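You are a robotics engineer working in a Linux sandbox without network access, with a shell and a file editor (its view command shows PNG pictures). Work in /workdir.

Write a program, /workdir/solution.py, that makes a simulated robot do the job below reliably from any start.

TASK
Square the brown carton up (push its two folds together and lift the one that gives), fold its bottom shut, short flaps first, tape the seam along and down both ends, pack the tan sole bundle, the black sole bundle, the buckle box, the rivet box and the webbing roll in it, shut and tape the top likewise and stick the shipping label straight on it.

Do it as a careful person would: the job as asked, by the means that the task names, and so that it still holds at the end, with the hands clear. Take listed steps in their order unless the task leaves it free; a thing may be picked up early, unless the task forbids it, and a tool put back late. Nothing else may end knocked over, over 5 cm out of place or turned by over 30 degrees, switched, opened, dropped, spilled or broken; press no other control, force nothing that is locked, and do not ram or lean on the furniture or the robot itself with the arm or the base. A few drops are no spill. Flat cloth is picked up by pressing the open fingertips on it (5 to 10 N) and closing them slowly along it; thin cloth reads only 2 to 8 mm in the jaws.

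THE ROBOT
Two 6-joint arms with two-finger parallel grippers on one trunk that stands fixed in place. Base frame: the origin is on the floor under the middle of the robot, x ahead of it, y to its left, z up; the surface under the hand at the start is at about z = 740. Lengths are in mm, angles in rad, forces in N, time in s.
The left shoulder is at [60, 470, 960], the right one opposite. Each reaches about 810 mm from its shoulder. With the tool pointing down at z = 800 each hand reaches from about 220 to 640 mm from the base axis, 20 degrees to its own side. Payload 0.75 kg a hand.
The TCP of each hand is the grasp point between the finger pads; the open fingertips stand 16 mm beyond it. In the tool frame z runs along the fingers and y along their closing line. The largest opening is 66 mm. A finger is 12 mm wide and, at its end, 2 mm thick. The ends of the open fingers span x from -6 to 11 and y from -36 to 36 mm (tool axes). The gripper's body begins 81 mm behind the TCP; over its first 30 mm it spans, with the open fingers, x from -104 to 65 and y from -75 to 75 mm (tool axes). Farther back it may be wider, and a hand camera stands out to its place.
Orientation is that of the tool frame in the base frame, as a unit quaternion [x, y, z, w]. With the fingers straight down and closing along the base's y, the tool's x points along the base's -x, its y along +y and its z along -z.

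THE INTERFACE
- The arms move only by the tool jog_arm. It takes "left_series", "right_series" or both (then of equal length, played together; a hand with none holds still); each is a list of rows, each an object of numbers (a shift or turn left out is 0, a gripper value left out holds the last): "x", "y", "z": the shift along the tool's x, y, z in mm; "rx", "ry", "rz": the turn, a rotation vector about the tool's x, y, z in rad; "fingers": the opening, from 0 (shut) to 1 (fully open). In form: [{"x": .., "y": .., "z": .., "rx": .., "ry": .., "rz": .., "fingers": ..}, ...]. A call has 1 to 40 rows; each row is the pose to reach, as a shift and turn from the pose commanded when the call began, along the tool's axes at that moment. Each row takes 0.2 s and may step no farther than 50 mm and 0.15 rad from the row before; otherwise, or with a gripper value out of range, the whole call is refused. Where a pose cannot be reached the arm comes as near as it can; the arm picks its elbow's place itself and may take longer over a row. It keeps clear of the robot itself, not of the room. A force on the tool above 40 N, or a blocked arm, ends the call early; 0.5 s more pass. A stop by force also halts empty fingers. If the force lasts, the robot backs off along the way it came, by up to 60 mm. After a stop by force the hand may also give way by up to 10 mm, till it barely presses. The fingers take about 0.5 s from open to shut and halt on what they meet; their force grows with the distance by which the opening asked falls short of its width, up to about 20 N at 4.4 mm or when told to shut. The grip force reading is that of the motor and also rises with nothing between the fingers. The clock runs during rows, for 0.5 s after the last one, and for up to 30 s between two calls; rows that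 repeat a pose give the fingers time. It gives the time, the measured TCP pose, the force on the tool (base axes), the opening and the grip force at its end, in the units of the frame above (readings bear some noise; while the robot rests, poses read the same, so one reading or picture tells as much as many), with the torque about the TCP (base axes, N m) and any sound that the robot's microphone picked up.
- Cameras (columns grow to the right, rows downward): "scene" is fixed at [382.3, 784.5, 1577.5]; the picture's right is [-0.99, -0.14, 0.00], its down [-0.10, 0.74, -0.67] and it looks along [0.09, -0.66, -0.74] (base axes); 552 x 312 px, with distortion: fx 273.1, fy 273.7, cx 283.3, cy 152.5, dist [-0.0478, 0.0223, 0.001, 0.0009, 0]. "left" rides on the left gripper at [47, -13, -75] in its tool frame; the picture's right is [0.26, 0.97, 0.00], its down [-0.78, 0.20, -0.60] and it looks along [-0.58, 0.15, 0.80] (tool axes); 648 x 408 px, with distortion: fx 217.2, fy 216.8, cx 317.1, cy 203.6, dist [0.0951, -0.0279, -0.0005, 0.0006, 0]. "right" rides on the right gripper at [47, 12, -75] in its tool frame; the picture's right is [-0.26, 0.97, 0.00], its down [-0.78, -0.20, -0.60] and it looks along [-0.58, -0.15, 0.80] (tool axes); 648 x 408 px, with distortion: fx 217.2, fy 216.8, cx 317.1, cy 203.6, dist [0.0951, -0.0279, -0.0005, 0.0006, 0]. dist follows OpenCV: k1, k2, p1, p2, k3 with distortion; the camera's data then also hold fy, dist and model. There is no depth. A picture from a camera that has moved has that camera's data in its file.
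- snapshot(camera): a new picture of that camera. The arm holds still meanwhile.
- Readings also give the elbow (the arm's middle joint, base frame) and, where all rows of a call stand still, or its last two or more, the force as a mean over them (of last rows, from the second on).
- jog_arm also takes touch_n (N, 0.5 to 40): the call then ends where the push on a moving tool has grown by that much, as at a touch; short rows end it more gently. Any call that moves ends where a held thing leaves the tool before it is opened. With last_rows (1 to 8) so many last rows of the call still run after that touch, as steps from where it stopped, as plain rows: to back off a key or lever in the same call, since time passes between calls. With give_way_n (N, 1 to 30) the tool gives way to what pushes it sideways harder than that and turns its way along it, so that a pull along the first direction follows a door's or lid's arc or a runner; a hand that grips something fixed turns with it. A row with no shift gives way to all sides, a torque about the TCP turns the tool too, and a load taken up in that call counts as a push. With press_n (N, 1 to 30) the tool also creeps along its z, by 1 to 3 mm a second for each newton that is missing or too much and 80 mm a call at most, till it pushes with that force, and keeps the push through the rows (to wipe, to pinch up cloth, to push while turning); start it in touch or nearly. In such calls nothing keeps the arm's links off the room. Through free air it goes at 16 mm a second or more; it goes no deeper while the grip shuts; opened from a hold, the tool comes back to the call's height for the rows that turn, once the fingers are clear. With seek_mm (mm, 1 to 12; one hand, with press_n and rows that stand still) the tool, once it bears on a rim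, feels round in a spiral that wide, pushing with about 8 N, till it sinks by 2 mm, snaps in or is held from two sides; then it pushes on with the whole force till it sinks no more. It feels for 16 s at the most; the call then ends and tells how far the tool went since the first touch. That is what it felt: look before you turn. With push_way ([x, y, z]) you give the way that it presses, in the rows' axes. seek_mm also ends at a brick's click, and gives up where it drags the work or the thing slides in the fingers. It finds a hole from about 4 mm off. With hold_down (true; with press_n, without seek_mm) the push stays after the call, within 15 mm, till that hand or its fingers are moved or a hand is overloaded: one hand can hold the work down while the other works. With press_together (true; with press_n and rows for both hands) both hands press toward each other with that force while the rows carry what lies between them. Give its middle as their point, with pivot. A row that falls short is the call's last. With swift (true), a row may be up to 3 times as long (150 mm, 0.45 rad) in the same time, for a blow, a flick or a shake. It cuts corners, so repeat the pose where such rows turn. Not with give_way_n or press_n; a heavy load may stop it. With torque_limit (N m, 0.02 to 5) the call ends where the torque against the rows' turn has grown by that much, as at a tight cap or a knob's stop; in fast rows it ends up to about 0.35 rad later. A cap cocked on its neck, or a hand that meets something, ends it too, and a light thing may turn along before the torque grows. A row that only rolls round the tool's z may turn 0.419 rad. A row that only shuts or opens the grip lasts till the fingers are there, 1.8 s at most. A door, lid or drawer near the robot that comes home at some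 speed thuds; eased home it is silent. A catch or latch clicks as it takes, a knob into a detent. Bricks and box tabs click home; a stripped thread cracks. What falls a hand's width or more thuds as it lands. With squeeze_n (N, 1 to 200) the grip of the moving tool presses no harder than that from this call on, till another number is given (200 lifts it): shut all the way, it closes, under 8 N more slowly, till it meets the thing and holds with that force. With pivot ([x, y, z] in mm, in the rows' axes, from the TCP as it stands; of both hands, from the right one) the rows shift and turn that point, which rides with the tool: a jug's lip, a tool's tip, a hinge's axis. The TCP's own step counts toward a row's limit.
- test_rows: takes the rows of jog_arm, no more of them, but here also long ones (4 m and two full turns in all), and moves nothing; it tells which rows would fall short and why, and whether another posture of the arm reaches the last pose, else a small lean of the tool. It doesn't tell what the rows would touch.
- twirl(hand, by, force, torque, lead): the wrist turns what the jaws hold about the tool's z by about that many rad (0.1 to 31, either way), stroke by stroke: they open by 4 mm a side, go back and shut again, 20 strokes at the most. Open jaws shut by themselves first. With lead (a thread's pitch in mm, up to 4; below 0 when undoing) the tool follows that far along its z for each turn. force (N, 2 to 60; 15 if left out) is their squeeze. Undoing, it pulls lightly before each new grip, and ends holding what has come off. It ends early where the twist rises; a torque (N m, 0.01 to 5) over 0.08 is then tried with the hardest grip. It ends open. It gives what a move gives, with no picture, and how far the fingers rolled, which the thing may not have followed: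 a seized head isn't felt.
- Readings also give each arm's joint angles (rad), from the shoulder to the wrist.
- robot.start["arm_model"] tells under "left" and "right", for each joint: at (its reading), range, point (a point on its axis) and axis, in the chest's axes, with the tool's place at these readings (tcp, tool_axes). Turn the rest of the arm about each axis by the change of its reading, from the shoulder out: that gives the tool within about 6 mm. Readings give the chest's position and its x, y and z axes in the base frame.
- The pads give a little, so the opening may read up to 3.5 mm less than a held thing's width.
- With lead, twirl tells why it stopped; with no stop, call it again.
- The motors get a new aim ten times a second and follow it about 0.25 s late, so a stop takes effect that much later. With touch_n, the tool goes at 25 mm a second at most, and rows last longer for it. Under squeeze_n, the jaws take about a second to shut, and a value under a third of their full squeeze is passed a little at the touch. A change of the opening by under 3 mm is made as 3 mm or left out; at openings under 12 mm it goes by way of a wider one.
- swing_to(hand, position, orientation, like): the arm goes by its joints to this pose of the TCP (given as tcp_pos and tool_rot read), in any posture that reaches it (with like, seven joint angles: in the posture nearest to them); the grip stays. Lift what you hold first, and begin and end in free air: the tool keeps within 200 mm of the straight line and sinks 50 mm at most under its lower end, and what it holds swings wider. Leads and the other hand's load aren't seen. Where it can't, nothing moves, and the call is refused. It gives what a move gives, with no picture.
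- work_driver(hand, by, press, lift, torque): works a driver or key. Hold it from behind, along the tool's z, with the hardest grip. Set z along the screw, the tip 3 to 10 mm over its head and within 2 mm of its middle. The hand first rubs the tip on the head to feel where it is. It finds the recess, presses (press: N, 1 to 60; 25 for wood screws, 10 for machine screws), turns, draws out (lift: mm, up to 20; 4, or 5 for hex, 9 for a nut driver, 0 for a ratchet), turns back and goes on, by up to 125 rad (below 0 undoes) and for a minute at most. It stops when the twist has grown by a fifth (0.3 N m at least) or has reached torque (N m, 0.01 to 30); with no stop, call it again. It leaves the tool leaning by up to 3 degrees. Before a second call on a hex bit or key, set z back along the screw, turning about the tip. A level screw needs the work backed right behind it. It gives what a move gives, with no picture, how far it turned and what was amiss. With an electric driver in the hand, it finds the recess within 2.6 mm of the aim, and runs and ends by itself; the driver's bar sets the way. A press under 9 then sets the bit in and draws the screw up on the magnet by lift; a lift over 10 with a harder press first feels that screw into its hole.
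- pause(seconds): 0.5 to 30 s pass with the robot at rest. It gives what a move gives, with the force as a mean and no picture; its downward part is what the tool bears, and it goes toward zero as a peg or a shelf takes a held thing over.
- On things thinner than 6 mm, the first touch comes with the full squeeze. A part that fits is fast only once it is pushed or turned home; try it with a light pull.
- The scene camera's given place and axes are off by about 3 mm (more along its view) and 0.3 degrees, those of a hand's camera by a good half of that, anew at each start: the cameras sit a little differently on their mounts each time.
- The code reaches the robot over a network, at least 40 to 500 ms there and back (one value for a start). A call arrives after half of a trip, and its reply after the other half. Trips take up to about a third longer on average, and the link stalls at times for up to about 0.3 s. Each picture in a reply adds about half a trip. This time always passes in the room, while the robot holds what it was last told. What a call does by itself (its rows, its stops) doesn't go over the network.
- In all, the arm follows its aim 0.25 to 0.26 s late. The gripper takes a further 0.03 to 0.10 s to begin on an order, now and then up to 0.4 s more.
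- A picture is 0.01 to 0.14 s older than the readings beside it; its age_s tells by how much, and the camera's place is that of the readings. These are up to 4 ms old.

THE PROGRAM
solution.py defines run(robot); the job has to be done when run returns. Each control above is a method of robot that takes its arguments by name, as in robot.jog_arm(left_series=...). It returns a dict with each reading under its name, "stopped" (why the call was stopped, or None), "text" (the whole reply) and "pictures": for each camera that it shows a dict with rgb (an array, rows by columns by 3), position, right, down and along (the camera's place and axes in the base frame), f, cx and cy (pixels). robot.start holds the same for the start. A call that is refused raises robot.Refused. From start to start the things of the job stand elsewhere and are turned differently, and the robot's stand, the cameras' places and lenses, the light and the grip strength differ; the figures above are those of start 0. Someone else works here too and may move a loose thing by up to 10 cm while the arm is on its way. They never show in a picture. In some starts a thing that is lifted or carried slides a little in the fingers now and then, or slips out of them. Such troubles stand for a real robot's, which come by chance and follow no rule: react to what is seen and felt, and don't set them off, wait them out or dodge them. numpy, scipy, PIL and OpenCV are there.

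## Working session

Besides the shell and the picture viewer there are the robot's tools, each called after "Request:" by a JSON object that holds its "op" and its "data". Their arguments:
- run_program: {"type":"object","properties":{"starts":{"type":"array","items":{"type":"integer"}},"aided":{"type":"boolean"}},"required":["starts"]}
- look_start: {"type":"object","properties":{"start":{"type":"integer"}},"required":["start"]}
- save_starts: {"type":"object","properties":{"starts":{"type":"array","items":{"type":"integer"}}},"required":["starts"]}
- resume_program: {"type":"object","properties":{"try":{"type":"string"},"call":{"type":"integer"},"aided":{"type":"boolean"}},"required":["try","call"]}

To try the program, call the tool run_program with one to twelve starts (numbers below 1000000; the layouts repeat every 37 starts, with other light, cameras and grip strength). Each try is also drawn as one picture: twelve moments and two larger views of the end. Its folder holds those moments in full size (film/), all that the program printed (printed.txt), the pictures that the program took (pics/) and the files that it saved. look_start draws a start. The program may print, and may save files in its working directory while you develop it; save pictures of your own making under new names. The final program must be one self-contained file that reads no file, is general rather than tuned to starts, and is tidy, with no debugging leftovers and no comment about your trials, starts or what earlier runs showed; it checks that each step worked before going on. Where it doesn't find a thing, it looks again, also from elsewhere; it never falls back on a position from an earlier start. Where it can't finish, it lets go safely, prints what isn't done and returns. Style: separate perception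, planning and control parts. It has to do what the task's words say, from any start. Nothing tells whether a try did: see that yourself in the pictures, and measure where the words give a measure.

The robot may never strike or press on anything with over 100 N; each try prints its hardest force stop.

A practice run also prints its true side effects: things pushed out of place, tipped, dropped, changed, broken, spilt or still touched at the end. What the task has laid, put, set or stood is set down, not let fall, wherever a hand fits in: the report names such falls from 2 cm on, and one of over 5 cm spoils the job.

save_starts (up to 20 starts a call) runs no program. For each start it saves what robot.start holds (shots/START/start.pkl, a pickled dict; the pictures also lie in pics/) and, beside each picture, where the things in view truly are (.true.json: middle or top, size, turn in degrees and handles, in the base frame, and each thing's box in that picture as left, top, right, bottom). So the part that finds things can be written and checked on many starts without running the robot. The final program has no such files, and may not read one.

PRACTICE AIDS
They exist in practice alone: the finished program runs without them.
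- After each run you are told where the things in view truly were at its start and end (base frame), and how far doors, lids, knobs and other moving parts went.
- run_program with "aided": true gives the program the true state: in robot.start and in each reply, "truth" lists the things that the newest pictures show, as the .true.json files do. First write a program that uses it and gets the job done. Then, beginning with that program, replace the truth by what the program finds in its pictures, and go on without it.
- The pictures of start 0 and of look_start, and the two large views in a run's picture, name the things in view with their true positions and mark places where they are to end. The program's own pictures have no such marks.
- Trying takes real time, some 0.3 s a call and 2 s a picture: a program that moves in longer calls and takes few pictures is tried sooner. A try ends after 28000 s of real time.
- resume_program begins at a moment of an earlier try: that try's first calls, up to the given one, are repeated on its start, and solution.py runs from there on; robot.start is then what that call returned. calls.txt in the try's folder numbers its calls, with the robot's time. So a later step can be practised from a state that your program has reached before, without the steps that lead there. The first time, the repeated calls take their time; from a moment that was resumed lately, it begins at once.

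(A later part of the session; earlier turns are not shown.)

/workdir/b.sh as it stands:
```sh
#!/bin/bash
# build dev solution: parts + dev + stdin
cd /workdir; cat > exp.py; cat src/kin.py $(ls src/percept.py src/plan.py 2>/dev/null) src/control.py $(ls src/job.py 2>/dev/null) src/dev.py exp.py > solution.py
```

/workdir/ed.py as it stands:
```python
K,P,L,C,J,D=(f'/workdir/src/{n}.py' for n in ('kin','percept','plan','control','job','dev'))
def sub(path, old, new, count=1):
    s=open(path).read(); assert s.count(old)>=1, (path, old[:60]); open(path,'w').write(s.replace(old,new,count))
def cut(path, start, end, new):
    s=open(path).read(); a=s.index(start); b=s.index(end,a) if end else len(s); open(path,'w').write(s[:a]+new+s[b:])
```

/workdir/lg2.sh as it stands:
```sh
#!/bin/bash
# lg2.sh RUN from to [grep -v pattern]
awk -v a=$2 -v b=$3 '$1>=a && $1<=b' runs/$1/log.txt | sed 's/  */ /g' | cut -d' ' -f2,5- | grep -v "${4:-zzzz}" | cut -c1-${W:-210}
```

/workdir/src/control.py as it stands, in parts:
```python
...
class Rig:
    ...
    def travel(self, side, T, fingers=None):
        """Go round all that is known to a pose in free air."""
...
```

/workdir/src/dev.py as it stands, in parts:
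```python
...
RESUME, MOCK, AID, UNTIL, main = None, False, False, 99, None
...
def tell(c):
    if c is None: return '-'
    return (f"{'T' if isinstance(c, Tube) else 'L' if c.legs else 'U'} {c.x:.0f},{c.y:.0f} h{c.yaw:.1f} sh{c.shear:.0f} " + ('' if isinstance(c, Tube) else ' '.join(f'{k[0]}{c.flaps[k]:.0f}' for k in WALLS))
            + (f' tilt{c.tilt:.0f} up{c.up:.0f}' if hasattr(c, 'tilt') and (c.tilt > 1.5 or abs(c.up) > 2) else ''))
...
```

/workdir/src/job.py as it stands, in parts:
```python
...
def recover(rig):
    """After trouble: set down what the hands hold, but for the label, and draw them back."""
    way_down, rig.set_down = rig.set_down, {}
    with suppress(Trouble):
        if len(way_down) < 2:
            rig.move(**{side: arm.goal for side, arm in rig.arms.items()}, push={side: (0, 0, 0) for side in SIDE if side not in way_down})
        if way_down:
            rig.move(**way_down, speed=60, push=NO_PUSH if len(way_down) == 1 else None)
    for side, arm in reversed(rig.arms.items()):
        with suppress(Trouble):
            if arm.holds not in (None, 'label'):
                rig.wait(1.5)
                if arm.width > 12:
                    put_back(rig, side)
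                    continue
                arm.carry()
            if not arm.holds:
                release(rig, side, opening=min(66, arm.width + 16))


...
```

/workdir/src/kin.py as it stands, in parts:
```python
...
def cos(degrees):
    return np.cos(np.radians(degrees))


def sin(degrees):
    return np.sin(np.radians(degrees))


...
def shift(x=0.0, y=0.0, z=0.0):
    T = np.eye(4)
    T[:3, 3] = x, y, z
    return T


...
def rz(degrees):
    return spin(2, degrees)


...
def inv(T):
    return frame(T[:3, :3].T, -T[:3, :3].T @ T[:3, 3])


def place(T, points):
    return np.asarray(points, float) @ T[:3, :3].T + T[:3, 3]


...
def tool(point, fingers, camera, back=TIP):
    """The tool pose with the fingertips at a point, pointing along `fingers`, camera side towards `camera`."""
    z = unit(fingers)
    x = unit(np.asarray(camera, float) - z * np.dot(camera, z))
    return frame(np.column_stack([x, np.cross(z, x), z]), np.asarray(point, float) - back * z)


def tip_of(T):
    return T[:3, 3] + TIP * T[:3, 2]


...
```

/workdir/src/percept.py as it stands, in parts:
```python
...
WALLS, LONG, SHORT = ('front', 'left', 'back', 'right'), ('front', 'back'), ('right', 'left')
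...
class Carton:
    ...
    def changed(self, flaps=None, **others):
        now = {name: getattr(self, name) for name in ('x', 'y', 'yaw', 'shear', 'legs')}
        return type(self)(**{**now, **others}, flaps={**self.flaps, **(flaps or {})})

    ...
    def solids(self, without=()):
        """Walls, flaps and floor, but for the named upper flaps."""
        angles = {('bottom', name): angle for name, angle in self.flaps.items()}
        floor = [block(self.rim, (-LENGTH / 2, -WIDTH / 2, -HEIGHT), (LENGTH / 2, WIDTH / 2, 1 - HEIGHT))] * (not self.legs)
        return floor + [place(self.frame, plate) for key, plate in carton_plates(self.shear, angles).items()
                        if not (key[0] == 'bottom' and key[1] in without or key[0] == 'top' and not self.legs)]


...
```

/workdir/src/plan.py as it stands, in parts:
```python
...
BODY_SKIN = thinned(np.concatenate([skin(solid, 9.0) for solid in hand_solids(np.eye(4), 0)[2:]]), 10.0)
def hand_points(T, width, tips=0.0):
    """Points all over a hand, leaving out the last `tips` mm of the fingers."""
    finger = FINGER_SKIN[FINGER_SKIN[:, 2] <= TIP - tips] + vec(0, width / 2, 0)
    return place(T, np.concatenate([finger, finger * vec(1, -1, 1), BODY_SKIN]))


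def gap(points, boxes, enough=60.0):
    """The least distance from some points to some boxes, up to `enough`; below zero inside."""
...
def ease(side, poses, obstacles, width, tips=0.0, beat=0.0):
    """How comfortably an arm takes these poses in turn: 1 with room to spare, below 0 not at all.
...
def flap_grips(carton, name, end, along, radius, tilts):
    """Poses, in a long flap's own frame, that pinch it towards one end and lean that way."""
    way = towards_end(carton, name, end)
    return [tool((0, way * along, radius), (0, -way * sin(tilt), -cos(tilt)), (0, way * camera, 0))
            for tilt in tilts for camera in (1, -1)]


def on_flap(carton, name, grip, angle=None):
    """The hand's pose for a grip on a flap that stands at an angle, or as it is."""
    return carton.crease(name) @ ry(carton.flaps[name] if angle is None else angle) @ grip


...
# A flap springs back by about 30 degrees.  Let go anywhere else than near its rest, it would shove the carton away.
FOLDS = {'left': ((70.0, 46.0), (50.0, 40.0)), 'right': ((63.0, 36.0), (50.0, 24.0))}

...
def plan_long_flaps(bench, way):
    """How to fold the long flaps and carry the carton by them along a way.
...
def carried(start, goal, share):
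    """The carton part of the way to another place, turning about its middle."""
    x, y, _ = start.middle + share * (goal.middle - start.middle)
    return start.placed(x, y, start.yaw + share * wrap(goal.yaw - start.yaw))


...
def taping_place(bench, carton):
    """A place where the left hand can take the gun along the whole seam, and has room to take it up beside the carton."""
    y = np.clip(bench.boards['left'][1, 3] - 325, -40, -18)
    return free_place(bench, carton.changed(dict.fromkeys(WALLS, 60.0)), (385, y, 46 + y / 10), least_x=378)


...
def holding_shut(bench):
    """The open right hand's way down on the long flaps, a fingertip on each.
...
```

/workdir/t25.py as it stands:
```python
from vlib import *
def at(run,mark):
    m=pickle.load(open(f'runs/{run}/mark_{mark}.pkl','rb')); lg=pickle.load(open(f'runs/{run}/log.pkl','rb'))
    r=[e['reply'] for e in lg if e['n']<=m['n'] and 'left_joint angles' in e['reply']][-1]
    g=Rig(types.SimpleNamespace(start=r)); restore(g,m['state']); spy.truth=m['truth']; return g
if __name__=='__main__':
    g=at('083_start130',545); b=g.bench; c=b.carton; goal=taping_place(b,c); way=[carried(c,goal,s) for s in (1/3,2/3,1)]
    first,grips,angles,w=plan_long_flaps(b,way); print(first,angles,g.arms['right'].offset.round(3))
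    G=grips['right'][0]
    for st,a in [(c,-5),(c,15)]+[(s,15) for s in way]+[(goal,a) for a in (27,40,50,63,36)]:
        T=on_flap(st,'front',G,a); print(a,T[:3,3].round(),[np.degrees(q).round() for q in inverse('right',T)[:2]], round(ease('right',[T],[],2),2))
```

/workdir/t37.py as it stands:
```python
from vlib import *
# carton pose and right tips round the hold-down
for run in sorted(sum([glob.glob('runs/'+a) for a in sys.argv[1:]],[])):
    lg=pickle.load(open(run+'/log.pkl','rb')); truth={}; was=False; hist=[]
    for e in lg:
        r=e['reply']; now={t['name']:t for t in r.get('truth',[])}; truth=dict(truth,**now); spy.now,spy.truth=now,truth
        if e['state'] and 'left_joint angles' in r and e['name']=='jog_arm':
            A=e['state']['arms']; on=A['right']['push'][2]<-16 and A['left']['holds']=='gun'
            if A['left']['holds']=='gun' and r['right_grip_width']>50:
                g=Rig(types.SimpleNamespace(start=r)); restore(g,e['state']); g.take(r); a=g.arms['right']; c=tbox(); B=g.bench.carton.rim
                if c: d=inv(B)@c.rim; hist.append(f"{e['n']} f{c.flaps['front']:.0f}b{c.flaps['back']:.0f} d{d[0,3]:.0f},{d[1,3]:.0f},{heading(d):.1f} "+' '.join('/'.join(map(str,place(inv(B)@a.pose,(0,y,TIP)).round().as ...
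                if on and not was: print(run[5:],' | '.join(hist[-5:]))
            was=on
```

```bash
cd /workdir && W=230 ./lg2.sh 086_start166 520 587 'share\|INHAND\|SEEN'; grep -h "held U\|done U" runs/086_start{183,221,223}/log.txt | tail -12 | cut -c1-200
```

```text
523 > fold_short_flap left
529 grip r tip[338 -92 893] lag[1 1 1] F[-5 -4 1] w2
537 held U 414,-15 h99.2 sh90 f-5 l135 b-6 r79 l tip[362 49 805] lag[ 0 8 -7] F[ 0 -3 6] w0 r tip[338 -90 893] lag[1 3 0] F[-2 -1 0] w2
539 grip r tip[338 -89 893] lag[1 3 1] F[-1 -1 1] w18
540 done U 413,-14 h99.1 sh90 f-5 l78 b-6 r79
547 > fold_long_flaps U 420,-18 h44.2 sh91 f60 l60 b60 r60
547 longs left [(45, 38, 50.0), (55, 40, 63.0)] (24.0, 7, -1)
556 grip l tip[488 73 889] lag[ 1 -1 1] F[-4 4 1] w2
572 grip r tip[ 343 -105 890] lag[1 1 1] F[-3 -4 3] w2
579 held U 421,-15 h45.0 sh90 f39 l87 b48 r87 l tip[510 6 873] lag[3 4 0] F[ 5 -3 0] w2 r tip[327 -33 879] lag[-1 1 1] F[1 0 3] w2
581 grip l tip[514 0 880] lag[3 2 2] F[-7 4 0] w22
584 held U 418,-10 h47.8 sh90 f61 l88 b29 r88 l tip[519 33 896] lag[ 0 3 -4] F[ 7 -5 -1] w22 r tip[334 -40 866] lag[-2 2 2] F[-4 -2 2] w2
586 grip r tip[325 -30 882] lag[-1 3 2] F[ 0 0 -2] w22
587 done U 410,-8 h54.6 sh90 f25 l84 b17 r84
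 498  827s 16.8m    held U 378,-48 h91.2 sh90 f-5 l135 b-5 r77 l tip[337  25 806] lag[ 1  7 -7] F[ 1 -3  8] w0 r tip[ 296 -109  892] lag[ 1  1 -1] F[-1 -1  0] w2
 501  831s 16.9m   done U 378,-47 h91.2 sh90 f-5 l77 b-5 r77
 541  895s 18.8m    held U 386,-21 h44.3 sh90 f38 l88 b68 r88 l tip[467   7 862] lag[1 0 3] F[ 0 -1  2] w2 r tip[295 -34 878] lag[ 0 -1  0] F[2 2 2] w3
 546  903s 19.1m    held U 384,-19 h45.3 sh90 f61 l88 b39 r88 l tip[485  35 889] lag[ 0  1 -2] F[ 7 -4 -2] w23 r tip[301 -41 864] lag[-1  1  1] F[-4 -3  2] w3
 549  907s 19.3m   done U 384,-20 h46.7 sh90 f26 l86 b38 r86
 567  936s 19.9m    held U 381,-17 h48.1 sh90 f90 l90 b90 r90 l tip[391  24 845] lag[1 3 1] F[-3  8 10] w0 r tip[382 -58 845] lag[ 5 -4  1] F[ 4 -2 12] w0
 568  937s 20.0m   done U 381,-17 h48.1 sh90 f50 l87 b50 r87
 586  973s 20.6m   done U 381,-17 h48.1 sh90 f50 l87 b50 r87
 637 1067s 23.7m   done U 381,-17 h48.2 sh90 f90 l90 b90 r90
 653 1106s 24.2m   done U 381,-17 h48.2 sh90 f90 l90 b90 r90
 663 1130s 24.9m   done U 382,-19 h49.5 sh90 f90 l90 b90 r90
 682 1183s 26.6m   done U 379,-26 h54.4 sh90 f90 l90 b90 r90
```

```bash
cd /workdir && ./b.sh <<'E'
AID=False
E
cat > t38.py <<'E'
from t25 import *
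for mk in (547,594,653):
    g=at('086_start166',mk); b=g.bench; c=b.carton; goal=taping_place(b,c); print(mk,tell(c),'->',tell(goal),b.edge[0,3].round())
    folded = goal.changed(dict.fromkeys(LONG, 37.0)).solids(('back', *SHORT))
    for tilt in (55,50,45,40,35):
      for k,G in enumerate(flap_grips(c,'back','left',76,46,(tilt,))):
        s=[round(ease('left',[on_flap(c,'back',G,a)],[],2),1) for a in (c.flaps['back'],38)]
        if min(s)>-1: print(tilt,k,'start',s,'goal',[(a,round(ease('left',[on_flap(goal,'back',G,a)@shift(z=-z)for z in (0,40*(a<45))],[],2),1),round(gap(hand_points(on_flap(goal,'back',G,a),2),folded))) for a in (18,24,32,40,50,60,70)])
E
python t38.py
```

```text
547 U 414,-16 h99.2 sh91 f-5 l73 b-7 r73 -> U 420,-18 h44.2 sh91 f60 l60 b60 r60 349.0
55 0 start [1.0, 0.7] goal [(18, -inf, 36), (24, -inf, 36), (32, -inf, 35), (40, -inf, 32), (50, 0.3, 25), (60, -0.3, 16), (70, 0.3, 7)]
55 1 start [1.0, 1.0] goal [(18, -inf, 41), (24, -inf, 37), (32, -inf, 35), (40, -inf, 22), (50, 0.3, 15), (60, 0.4, 11), (70, 0.4, 4)]
50 0 start [1.0, 0.9] goal [(18, -inf, 37), (24, -inf, 34), (32, -inf, 30), (40, 0.3, 27), (50, 0.6, 27), (60, -0.5, 18), (70, 0.6, 8)]
50 1 start [1.0, 1.0] goal [(18, -inf, 41), (24, -inf, 34), (32, -inf, 30), (40, 0.3, 19), (50, 0.6, 11), (60, 0.7, 6), (70, 0.7, 0)]
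45 0 start [1.0, np.float64(0.5)] goal [(18, -inf, 38), (24, -inf, 32), (32, -inf, 27), (40, 0.6, 21), (50, 0.7, 20), (60, -0.4, 15), (70, 0.8, 9)]
45 1 start [1.0, np.float64(0.5)] goal [(18, -inf, 41), (24, -inf, 32), (32, -inf, 27), (40, 0.6, 17), (50, 0.9, 6), (60, 1.0, 3), (70, 0.9, 0)]
40 0 start [1.0, np.float64(0.1)] goal [(18, -inf, 38), (24, -inf, 31), (32, np.float64(0.3), 24), (40, 0.9, 17), (50, 0.6, 13), (60, -0.2, 9), (70, 1.0, 7)]
40 1 start [1.0, np.float64(0.1)] goal [(18, -inf, 40), (24, -inf, 31), (32, np.float64(0.3), 24), (40, 0.9, 15), (50, 1.0, 0), (60, 1.0, 1), (70, 1.0, 0)]
35 0 start [1.0, np.float64(0.2)] goal [(18, -inf, 39), (24, -inf, 29), (32, np.float64(0.7), 24), (40, 1.0, 15), (50, 0.6, 6), (60, -0.0, 4), (70, 1.0, -1)]
35 1 start [1.0, np.float64(0.2)] goal [(18, -inf, 39), (24, -inf, 29), (32, np.float64(0.7), 23), (40, 1.0, 15), (50, 1.0, -1), (60, 1.0, -2), (70, 1.0, -1)]
594 U 410,-9 h56.3 sh90 f24 l85 b15 r85 -> U 420,-18 h44.2 sh90 f60 l60 b60 r60 349.0
45 0 start [np.float64(0.1), 1.0] goal [(18, -inf, 38), (24, -inf, 32), (32, -inf, 26), (40, 0.6, 20), (50, 0.7, 19), (60, -0.4, 14), (70, 0.8, 9)]
45 1 start [np.float64(0.1), 1.0] goal [(18, -inf, 41), (24, -inf, 32), (32, -inf, 26), (40, 0.6, 16), (50, 0.9, 6), (60, 1.0, 2), (70, 0.9, 0)]
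40 0 start [np.float64(0.2), 1.0] goal [(18, -inf, 38), (24, -inf, 30), (32, np.float64(0.3), 24), (40, 0.9, 16), (50, 0.6, 12), (60, -0.2, 8), (70, 1.0, 6)]
40 1 start [np.float64(0.2), 1.0] goal [(18, -inf, 39), (24, -inf, 30), (32, np.float64(0.3), 24), (40, 0.9, 15), (50, 1.0, 0), (60, 1.0, 0), (70, 1.0, 0)]
35 0 start [np.float64(0.2), 1.0] goal [(18, -inf, 39), (24, -inf, 29), (32, np.float64(0.7), 23), (40, 1.0, 15), (50, 0.6, 6), (60, -0.0, 3), (70, 1.0, -1)]
35 1 start [np.float64(0.2), 1.0] goal [(18, -inf, 39), (24, -inf, 29), (32, np.float64(0.7), 23), (40, 1.0, 14), (50, 1.0, -1), (60, 1.0, -2), (70, 1.0, -1)]
653 U 414,-9 h53.5 sh90 f27 l85 b16 r85 -> U 420,-18 h44.2 sh90 f60 l60 b60 r60 349.0
```

```bash
cd /workdir && python - <<'E'
from ed import *
sub(L,"FOLDS = {'left': ((70.0, 46.0), (50.0, 40.0)),","FOLDS = {'left': ((70.0, 46.0), (64.0, 42.0), (50.0, 40.0)),")
E
./b.sh <<'E'
AID=False
E
python - <<'E'
import sys; sys.argv=['x']
from t25 import *
for mk in (547,594):
    g=at('086_start166',mk); b=g.bench; c=b.carton; goal=taping_place(b,c)
    first,grips,w=plan_long_flaps(b,[carried(c,goal,s) for s in np.linspace(0,1,7)[1:]]); print(first,[(round(np.degrees(np.arcsin(abs(G[0][1, 2])))), *G[1:]) for G in grips.values()],w)
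E
grep -n "TROUBLE\|INHAND gun\|snap" runs/086_start232/log.txt | cut -c1-170 | head -30
```

```text
left [(45, 38, 64.0, 42.0), (55, 40, 63.0, 36.0)] (24.0, 7, -1)
right [(35, 48, 50.0, 40.0), (55, 60, 63.0, 36.0)] (-24.0, 14, -1)
81: 237  411s  8.3m    INHAND gun [-0. -4. -3.] tilt 85 w 21.7
96: 267  466s  9.6m    !! heard: snap, rip, rip
109: 276  485s 10.0m    !! heard: snap
111: 277  487s 10.0m    INHAND gun [ 3.  3. -4.] tilt 90 w 22.6
114: 284  504s 10.3m    INHAND gun [-3. -3. -0.] tilt 10 w 21.7
126: 306  550s 10.9m    INHAND gun [ 2. -3. -3.] tilt 85 w 21.7
157: 348  626s 12.7m    !! heard: snap
160: 350  629s 12.8m    INHAND gun [ 5.  1. -3.] tilt 91 w 22.3
162: 354  643s 13.1m    INHAND gun [-2. -4.  1.] tilt 11 w 21.7
310: 687 1180s 25.1m    INHAND gun [ 6. -3.  9.] tilt 80 w 21.7
327: 721 1239s 27.2m    !! heard: snap
331: 724 1248s 27.5m    INHAND gun [ 4. -1.  4.] tilt 89 w 21.7
344: 741 1281s 28.5m    INHAND gun [-4. -3.  7.] tilt 5 w 21.7
354: 763 1327s 29.2m    INHAND gun [11. -3.  8.] tilt 87 w 21.7
358: 768 1333s 29.3m TROUBLE the gun has twisted in the fingers ['tape_seam', 'check_gun']
363: 776 1350s 29.6m    INHAND gun [ 6. -3.  8.] tilt 10 w 21.7
374: 800 1394s 30.3m    INHAND gun [14. -3.  8.] tilt 88 w 21.7
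380: 816 1420s 31.0m    INHAND gun [18. -1. 11.] tilt 92 w 21.7
384: 821 1426s 31.2m    !! heard: rip, snap, rip
399: 831 1442s 31.8m TROUBLE the roller does not get over the edge ['tape_seam', 'run', 'up']
402: 836 1450s 32.1m    INHAND gun [22. -2. 14.] tilt 93 w 21.7
405: 837 1454s 32.3m    INHAND gun [11. -3. 26.] tilt 112 w 21.7
406: 837 1454s 32.3m    !! heard: snap
407: 840 1462s 32.7m    INHAND gun [ 3.  0. 35.] tilt 79 w 22.6
410: 841 1468s 32.8m    INHAND gun [ 9.  5. 34.] tilt 66 w 22.6
415: 850 1490s 33.7m TROUBLE the carton is not to be made out ['tape_seam', 'is_shut', '<genexpr>', 'inspect']
420: 855 1512s 34.0m    INHAND gun [12. -2. 24.] tilt 109 w 21.7
421: 858 1522s 34.2m    INHAND gun [18. -3. 13.] tilt 7 w 21.7
429: 874 1558s 35.2m TROUBLE the carton is not to be made out ['tape_seam', 'is_shut', '<genexpr>', 'inspect']
```

```bash
cd /workdir && python - <<'E'
from ed import *
sub(J,'''    way_down, rig.set_down = rig.set_down, {}
''','''    way_down, rig.set_down = rig.set_down, {}
    if way_down and rig.arms['left'].holds == 'gun':
        with suppress(Trouble):
            rig.travel('left', rig.arms['left'].resting)
''')
sub(J,'''"""After trouble: set down what the hands hold, but for the label, and draw them back."""''','''"""After trouble: set down what the hands hold, but for the label, and draw them back.

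    The gun leaves first while the carton is still held, for the tape may be uncut."""''')
E
grep -h "TROUBLE" runs/0[78]*/log.txt | sed 's/.*TROUBLE //' | sed 's/\[.*//' | cut -c1-90 | sort | uniq -c | sort -rn | head -40; grep  "TROUBLE.*\(left the\|slipped\)" runs/0[5678]*/log.txt | cut -c1-230
```

```text
     21 a long flap has sprung back 
     17 the long flaps do not stay folded 
     13 the roller does not get over the edge 
     12 the left arm cannot reach 
     11 the black sole bundle does not stay where it was seen 
      8 there is no room for the carton on the table 
      8 the hand has no room to take the tan sole bundle 
      8 the carton is not to be made out 
      7 the long flaps do not go down 
      6 the hands have no room to fold the long flaps 
      6 the gun is not to be seen 
      5 the right short flap has sprung back 
      4 the right hand has no room to fold its short flap 
      4 the right arm cannot reach 
      4 the hands have no room to bend the flaps 
      4 a move was stopped: stopped in row 6 (right hand): the force on the tool passed its limit 
      3 the tape does not hold the seam 
      3 the right hand has missed the flap 
      3 the gun has twisted in the fingers 
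      3 a move was stopped: stopped in row 4 (right hand): the held thing left the tool; the comma
      2 a move was stopped: short of its goal 
      1 the right hand has no room at 
      1 the long flaps have sprung back 
      1 the left hand has no room at 
      1 the left hand has missed the flap 
      1 the left hand finds no clear way to 
      1 the hands have no room to shift the carton 
      1 the fingers have missed the webbing roll 
      1 the fingers have missed the tan sole bundle 
      1 the fingers have missed the rivet box 
      1 a move was stopped: stopped in row 9 (left hand): the held thing left the tool; the comman
      1 a move was stopped: stopped in row 28 (left hand): the held thing left the tool; the comma
      1 a move was stopped: stopped in row 26 (left hand): the held thing left the tool; the comma
runs/082_start96/log.txt: 645 1193s 24.3m TROUBLE a move was stopped: stopped in row 4 (right hand): the held thing left the tool; the commanded pose is now the measured one ['fold_shut', '<genexpr>', 'inspect', 'look_from', 'trav
runs/083_start117/log.txt: 472  759s 14.4m TROUBLE a move was stopped: stopped in row 4 (right hand): the held thing left the tool; the commanded pose is now the measured one ['pack', 'pick_up', 'go', 'move', 'play']
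runs/085_start207/log.txt: 720 1470s 29.7m TROUBLE a move was stopped: stopped in row 9 (left hand): the held thing left the tool; the commanded pose is now the measured one ['tape_seam', 'pick_up', 'go', 'move', 'play']
runs/085_start215/log.txt: 447  759s 15.4m TROUBLE a move was stopped: stopped in row 4 (right hand): the held thing left the tool; the commanded pose is now the measured one ['pack', 'put_in', 'travel', 'follow', 'play']
runs/085_start215/log.txt: 668 1127s 23.3m TROUBLE a move was stopped: stopped in row 26 (left hand): the held thing left the tool; the commanded pose is now the measured one ['tape_seam', 'pick_up', 'go', 'move', 'play']
runs/086_start212/log.txt: 623 1207s 24.2m TROUBLE a move was stopped: stopped in row 28 (left hand): the held thing left the tool; the commanded pose is now the measured one ['tape_seam', 'pick_up', 'go', 'move', 'play']
```

```bash
cd /workdir && ./b.sh <<'E'
RESUME=('086_start233','231'); UNTIL=4
E
ls runs/086_start233/mark_231.pkl; ls runs | tail -3
```

```text
runs/086_start233/mark_231.pkl
086_start229
086_start232
086_start233
```

Request:
{"op": "resume_program", "data": {"try": "086_start233", "call": 231, "aided": true}}

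```text
start 233: the program ran to its end; ended at 971 s after 220 calls; force stops 0; side effects: none; picture: runs/087_start233/film.png
truly, at the start (base frame, mm): brown carton middle [364.0, 94.0, 742.0], turned -93.0 degrees; tan sole bundle middle [387.0, -232.0, 768.0], turned -91.0 degrees; brown carton inside top [319.0, 96.0, 823.0], turned -93.0 degrees; black sole bundle middle [380.0, -322.0, 768.0], turned -91.0 degrees; buckle box middle [542.0, -235.0, 767.0], turned -98.0 degrees; rivet box middle [536.0, -313.0, 765.0], turned -98.0 degrees; webbing roll middle [516.0, -395.0, 761.0], turned -94.0 degrees; shipping label middle [490.0, 457.0, 824.0], turned -91.0 degrees; brown carton left wall middle [366.0, 124.0, 748.0], turned to 2.0 degrees (shut 90.0, open 0.0); brown carton left bottom flap middle [278.0, 129.0, 748.0], turned to 0.0 degrees (shut 90.0, open 0.0); brown carton front bottom flap middle [273.0, 99.0, 742.0], turned to 0.0 degrees (shut 90.0, open 0.0); brown carton left top flap middle [453.0, 119.0, 748.0], turned to 0.0 degrees (shut 90.0, open 0.0); brown carton front top flap middle [455.0, 89.0, 742.0], turned to 0.0 degrees (shut 90.0, open 0.0); red tape gun middle [415.0, 309.0, 778.0], turned -1.0 degrees; brown carton back wall middle [356.0, -66.0, 751.0], turned to 178.0 degrees (shut 90.0, open 0.0); brown carton back bottom flap middle [265.0, -61.0, 751.0], turned to 0.0 degrees (shut 90.0, open 0.0)
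truly, at the end (base frame, mm): brown carton middle [412.0, -27.0, 871.0], turned -103.0 degrees; tan sole bundle middle [387.0, -232.0, 768.0], turned -91.0 degrees; brown carton inside top [491.0, -46.0, 916.0], turned -103.0 degrees; black sole bundle middle [380.0, -322.0, 768.0], turned -91.0 degrees; webbing roll middle [516.0, -395.0, 761.0], turned -94.0 degrees; shipping label middle [490.0, 457.0, 824.0], turned -91.0 degrees; red tape gun middle [425.0, 323.0, 778.0], turned 1.0 degrees; tape and label board middle [423.0, 383.0, 744.0], turned -91.0 degrees; label feeder middle [516.0, 456.0, 786.0], turned -91.0 degrees; brown carton front bottom flap middle [451.0, -37.0, 922.0], turned to 90.2 degrees (shut 90.0, open 0.0); brown carton left bottom flap middle [508.0, 24.0, 918.0], turned to 90.0 degrees (shut 90.0, open 0.0); brown carton left wall middle [517.0, 63.0, 871.0], turned to 90.1 degrees (shut 90.0, open 0.0); brown carton left top flap middle [517.0, 63.0, 784.0], turned to 0.1 degrees (shut 90.0, open 0.0); brown carton back bottom flap middle [532.0, -55.0, 922.0], turned to 90.3 degrees (shut 90.0, open 0.0); brown carton front top flap middle [412.0, -27.0, 780.0], turned to 0.1 degrees (shut 90.0, open 0.0)
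truly, parts that move: brown carton left wall turns from 90 (shut) to 0 (open) degrees: 2 at the start, 2 to 135 on the way, 90.1 at the end; brown carton left bottom flap turns from 90 (shut) to 0 (open) degrees: 0 at the start, 0 to 130.6 on the way, 90 at the end; brown carton front bottom flap turns from 90 (shut) to 0 (open) degrees: 0 at the start, -0.6 to 90.3 on the way, 90.2 at the end; brown carton left top flap turns from 90 (shut) to 0 (open) degrees: 0 at the start, 0 to 0.1 on the way, 0.1 at the end; brown carton front top flap turns from 90 (shut) to 0 (open) degrees: 0 at the start, -1.4 to 1.2 on the way, 0.1 at the end; brown carton back wall turns from 90 (shut) to 0 (open) degrees: 178 at the start, 45 to 178 on the way, 89.9 at the end; brown carton back bottom flap turns from 90 (shut) to 0 (open) degrees: 0 at the start, -5.7 to 90.3 on the way, 90.3 at the end; brown carton back top flap turns from 90 (shut) to 0 (open) degrees: 0 at the start, 0 to 2.8 on the way, 0.3 at the end
326 Trouble: the long flaps do not go down
371 Trouble: the left arm cannot reach [ 363. -182. 1059.]
403 Trouble: the right hand has no room to hold the flaps down
437 Trouble: the right hand has no room to hold the flaps down
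451 GAVE UP taping the bottom
```

```bash
cd /workdir; W=230 ./lg2.sh 087_start233 243 380 'share\|INHAND\|refine\|turn 20' | grep -v "heard: rip$" | head -90; python t37.py 087_start233
```

```text
245 grip l tip[382 295 766] lag[1 1 0] F[-3 0 2] w22
247 done L 386,-13 h47.3 sh90 f51 l87 b51 r87
249 gun [-1. 0. -2.] TRUE -1 -4
258 SHUT L 384,-13 h48.1 sh90 f90 l90 b90 r90 TRUE L 395,-13 h51.5 sh90 f90 l90 b90 r90
264 roller [-123. -0. -44.] lean -0 lag[ 2. -0. -1.] F[-7. -8. -4.] w21.6 TRUE [-127. 18. -41.] lean -1 L 395,-13 h51.5 sh90 f90 l90 b90 r90
265 roller [-106. -4. -43.] lean -2 lag[19. -4. -0.] F[-10. -7. -3.] w22.6 TRUE [-124. 12. -43.] lean 2 L 395,-13 h51.5 sh90 f90 l90 b90 r90
266 roller [-101. -5. -16.] lean -2 lag[24. -5. 4.] F[-5. 0. -8.] w22.8 TRUE [-124. 11. -17.] lean 3 L 395,-13 h51.5 sh90 f90 l90 b90 r90
267 roller [-99. -9. 11.] lean -2 lag[27. -9. 9.] F[ 0. 4. -6.] w22.6 TRUE [-117. 9. 11.] lean 2 L 395,-13 h51.5 sh90 f90 l90 b90 r90
268 roller [-99. -3. 17.] lean 3 lag[13. -3. -1.] F[-6. -8. -2.] w21.6 TRUE [-106. 14. 18.] lean 3 L 395,-13 h51.5 sh90 f90 l90 b90 r90
269 roller [-96. 1. 18.] lean 5 lag[ 0. 1. -1.] F[-4. -6. -4.] w21.6 TRUE [-103. 17. 19.] lean 5 L 395,-13 h51.5 sh90 f90 l90 b90 r90
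270 roller [-95. 3. 14.] lean 5 lag[ 1. 3. -0.] F[-4. -6. 4.] w21.6 TRUE [-101. 18. 16.] lean 5 L 395,-13 h51.5 sh90 f90 l90 b90 r90
271 roller [-76. 5. 14.] lean 6 lag[-6. 5. -1.] F[-4. -5. 5.] w21.6 TRUE [-85. 19. 15.] lean 7 L 395,-12 h51.4 sh90 f90 l90 b90 r90
277 !! heard: snap, rip, rip, rip
277 roller [87. 6. 14.] lean 35 lag[-3. 6. -1.] F[-2. 4. -0.] w21.6 TRUE [80. 6. 14.] lean 34 L 395,-13 h51.5 sh90 f90 l90 b90 r90
278 roller [108. 5. 12.] lean 59 lag[ 0. 5. -2.] F[-2. 2. 1.] w21.6 TRUE [99. -1. 14.] lean 59 L 395,-13 h51.5 sh90 f90 l90 b90 r90
279 roller [118. 4. 11.] lean 73 lag[-2. 4. -0.] F[-4. 5. -1.] w21.6 TRUE [110. -3. 13.] lean 74 L 395,-13 h51.5 sh90 f90 l90 b90 r90
280 roller [136. 1. -6.] lean 76 lag[2. 1. 6.] F[-1. 1. -2.] w21.6 TRUE [127. -5. -4.] lean 77 L 395,-13 h51.5 sh90 f90 l90 b90 r90
281 roller [135. -0. -11.] lean 77 lag[10. -0. 1.] F[ 5. -4. -6.] w21.6 TRUE [127. -6. -11.] lean 76 L 395,-13 h51.5 sh90 f90 l90 b90 r90
282 roller [128. 3. -13.] lean 76 lag[ 2. 3. -1.] F[11. -2. -6.] w22.1 TRUE [127. -9. -22.] lean 72 L 393,-13 h52.5 sh90 f90 l90 b90 r90
283 roller [127. 3. -34.] lean 76 lag[2. 3. 2.] F[ 9. 1. -1.] w22.3 TRUE [128. -9. -46.] lean 71 L 393,-13 h52.4 sh90 f90 l90 b90 r90
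284 roller [127. 3. -38.] lean 76 lag[1. 3. 2.] F[ 9. 1. -2.] w22.3 TRUE [127. -9. -48.] lean 72 L 393,-13 h52.4 sh90 f90 l90 b90 r90
285 !! heard: snap
285 roller [118. 1. -38.] lean 51 lag[-8. 1. 2.] F[ 7. -6. -6.] w22.8 TRUE [129. -6. -48.] lean 44 L 393,-13 h52.4 sh90 f90 l90 b90 r90
286 roller [120. 2. -38.] lean 43 lag[-7. 2. 3.] F[ 6. -4. -7.] w22.8 TRUE [132. -4. -46.] lean 36 L 393,-13 h52.4 sh90 f90 l90 b90 r90
287 roller [121. 1. -38.] lean 38 lag[-7. 1. 3.] F[ 7. -4. -4.] w22.8 TRUE [135. -3. -45.] lean 31 L 393,-13 h52.4 sh90 f90 l90 b90 r90
288 roller [122. 2. -38.] lean 33 lag[-9. 2. 3.] F[ 5. -5. -5.] w22.8 TRUE [136. -2. -43.] lean 27 L 393,-13 h52.4 sh90 f90 l90 b90 r90
289 roller [123. 2. -37.] lean 28 lag[-9. 2. 4.] F[ 5. -5. -5.] w22.8 TRUE [140. -1. -42.] lean 21 L 393,-13 h52.4 sh90 f90 l90 b90 r90
290 roller [158. 3. -38.] lean 27 lag[1. 3. 3.] F[-2. 5. -5.] w22.3 TRUE [167. -3. -40.] lean 22 L 393,-13 h52.4 sh90 f90 l90 b90 r90
292 > put_back left
300 grip l tip[384 295 767] lag[3 2 1] F[ 2 0 -3] w46
301 done L 392,-14 h52.4 sh90 f90 l90 b90 r90
307 SEEN L 390,-13 h53.5 sh90 f89 l90 b89 r90 (0.83) TRUE L 392,-14 h52.4 sh90 f90 l90 b90 r90
307 tape 0.8 0.8 -0.0 -0.0 -0.0 -0.0 0.5 0.8 0.8 0.8 0.8 0.8 0.8 0.3 0.3
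307 tape 0.8 0.8 -0.0 -0.0 -0.0 -0.0 0.5 0.8 0.8 0.8 0.8 0.8 0.8 0.3 0.3
307 > pick_up left gun
316 grip l tip[385 294 765] lag[ 0 0 -1] F[-6 1 4] w22
318 done L 392,-14 h52.4 sh90 f90 l90 b90 r90
320 gun [ 4. -0. 5.] TRUE 1 0
326 TROUBLE the long flaps do not go down ['tape_seam', 'run', 'shut_flaps']
326 > recover
330 grip r tip[432 41 985] lag[ 2 0 -1] F[7 6 0] w66
332 held L 446,-18 h63.9 sh90 f90 l90 b90 r90 l tip[ 406 267 1072] lag[1 1 0] F[-1 0 -3] w22 r tip[ 441 3 1011] lag[ 1 -1 -5] F[7 5 1] w66
332 > put_back left
340 grip l tip[384 296 765] lag[-1 3 -1] F[ 0 -1 -4] w46
341 done L 446,-18 h63.9 sh90 f90 l90 b90 r90
341 done L 446,-18 h63.9 sh90 f90 l90 b90 r90
347 SEEN L 444,-18 h64.1 sh90 f90 l90 b89 r90 (0.85) TRUE L 445,-18 h63.8 sh90 f90 l90 b90 r90
347 tape 0.7 0.7 0.0 -0.0 -0.0 -0.0 0.5 0.7 0.8 0.7 0.7 0.7 0.7 0.4 0.4
347 tape 0.7 0.7 0.0 -0.0 -0.0 -0.0 0.5 0.7 0.8 0.7 0.7 0.7 0.7 0.4 0.4
347 > pick_up left gun
358 grip l tip[386 298 765] lag[ 0 1 -1] F[-5 2 6] w22
360 done L 445,-18 h63.8 sh90 f90 l90 b90 r90
362 gun [-1. 0. 2.] TRUE -1 -0
371 SHUT L 444,-18 h64.1 sh90 f90 l90 b90 r90 TRUE L 488,-14 h72.1 sh90 f90 l90 b90 r90 tilt3 up1
371 TROUBLE the left arm cannot reach [ 363. -182. 1059.] ['tape_seam', 'run', 'up', 'travel', 'posture']
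371 > recover
374 grip r tip[463 29 930] lag[-3 2 4] F[-6 -1 23] w66
376 held L 492,-46 h76.8 sh90 f90 l90 b90 r90 l tip[ 407 262 1072] lag[1 1 0] F[-2 1 -5] w22 r tip[479 -11 949] lag[ 0 -2 -8] F[ 6 6 -1] w66
376 > put_back left
087_start233 248 f51b51 d1,-2,-0.7 25/117/123 35/127/188 | 250 f51b51 d1,-2,-0.7 57/33/74 79/-29/74 | 251 f51b51 d1,-2,-0.7 57/31/75 80/-31/75 | 254 f80b78 d8,-8,3.2 45/15/17 97/-27/18 | 255 f90b90 d8,-8,3.3 43/16/5 95/-24/6
087_start233 319 f90b90 d1,-2,-1.1 29/119/124 39/129/188 | 321 f90b90 d1,-2,-1.0 57/29/75 80/-33/75 | 322 f90b90 d1,-2,-1.0 58/30/76 80/-32/76 | 325 f90b90 d36,-53,7.0 44/23/19 96/-18/19 | 326 f90b90 d36,-53,7.3 42/27/13 95/-13/14
087_start233 361 f90b90 d1,-2,-0.3 26/159/123 39/165/188 | 363 f90b90 d1,-2,-0.2 38/29/76 60/-33/77 | 364 f90b90 d1,-2,-0.2 39/30/75 61/-32/75 | 367 f90b90 d23,-42,7.9 27/23/15 75/-23/15 | 368 f90b90 d23,-39,8.0 26/26/9 75/-19/10
```

```bash
cd /workdir && sed -n '/^def finger_solids/,/^class View/p' src/percept.py; cat > t39.py <<'E'
from t25 import *
g=at('086_start233','231'); b=g.bench; c=b.carton
def H(along,height,turn,tilt): return c.rim @ shift(along, 0, height) @ rz(turn) @ tool((0, 0, 0), (sin(tilt), 0, -cos(tilt)), (1, 0, 0))
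w=holding_shut(b); X=inv(c.rim)@w[-1]; print(tip_of(X).round(), np.degrees(np.arccos(-X[2,2])).round(), np.degrees(np.arctan2(X[1,2],X[0,2])).round())
for tilt in (47,42,36,32):
    for h,turn,fl in ((75,20,51),(40,20,54),(34,20,58),(25,30,68),(17,35,78),(6,20,90),(6,30,90),(6,40,90),(5,47,90),(5,52,90)):
        T=H(68,h,turn,tilt); print(f'{h}/{turn}:{gap(place(T,BODY_SKIN),c.changed(dict.fromkeys(LONG,fl)).solids()):.0f}/{ease("right",[T],[],66):.1f}',end=' ')
    print(' tilt',tilt)
E
python t39.py; cat t2.py; python t2.py 087_start233 256 257 258
```

```text
def finger_solids(T, width):
    """The two fingers of a gripper at the tool pose T."""
    solids = []
    for sign in (1, -1):
        section = [(-6, 11, 0, 2, TIP), (-16, 22, 0, 24, -42), (-16, 30, 0, 28, -62), (-16, 30, 0, 28, -72)]
        solids.append(place(T, [(x, sign * (width / 2 + y), z)
                                for x0, x1, y0, y1, z in section for x in (x0, x1) for y in (y0, y1)]))
    return solids


def hand_solids(T, width):
    """Fingers, rail, both cameras and motor housing."""
    return finger_solids(T, width) + [block(T, (-25, -76, -112), (25, 76, -80)), block(T, (25, -35, -125), (66, 35, -72)),
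                                      block(T, (-105, -30, -152), (-25, 30, -92)), block(T, (-32, -38, -205), (32, 38, -112))]


def limb_solids(side, q):
    upper, fore, wrist, _ = chain(side, q)
    return [block(upper, (-75, -50, -60), (45, 50, UPPER_ARM + 35)), block(fore, (-32, -48, -35), (32, 48, FOREARM + 30)),
            block(shift(*shoulder(side)), (-100, -100, -130), (100, 100, 0))]


class View:
[68. -0.  5.] 47.0 52.0
75/20:20/1.0 40/20:-2/1.0 34/20:-1/1.0 25/30:6/1.0 17/35:8/1.0 6/20:1/1.0 6/30:1/1.0 6/40:1/1.0 5/47:6/1.0 5/52:16/1.0  tilt 47
75/20:33/1.0 40/20:4/1.0 34/20:5/1.0 25/30:18/1.0 17/35:20/1.0 6/20:13/1.0 6/30:13/1.0 6/40:13/1.0 5/47:15/1.0 5/52:22/1.0  tilt 42
75/20:49/1.0 40/20:18/1.0 34/20:18/1.0 25/30:33/1.0 17/35:36/1.0 6/20:29/1.0 6/30:29/1.0 6/40:29/1.0 5/47:29/1.0 5/52:33/1.0  tilt 36
75/20:59/0.9 40/20:28/1.0 34/20:27/1.0 25/30:42/1.0 17/35:45/1.0 6/20:39/1.0 6/30:39/1.0 6/40:39/1.0 5/47:38/1.0 5/52:41/1.0  tilt 32
from vlib import *
import sys
def pics(run,ns,path='v/a.png',cols=3,scale=1):
    S=[s for s in load(run) if s['n'] in ns]; ims=[]
    for s in S:
        v=view_of(s); r=rig_of(s)
        im=draw(v,[('card',r.bench.carton.solids())],scale); cv2.putText(im,f"{s['n']} {s['cam']}",(5,15),0,.5,(0,255,255),1); ims.append(im)
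    tile(ims,cols,path)
if __name__=='__main__':
    pics(sys.argv[1],[int(a) for a in sys.argv[2:]],cols=2)
```

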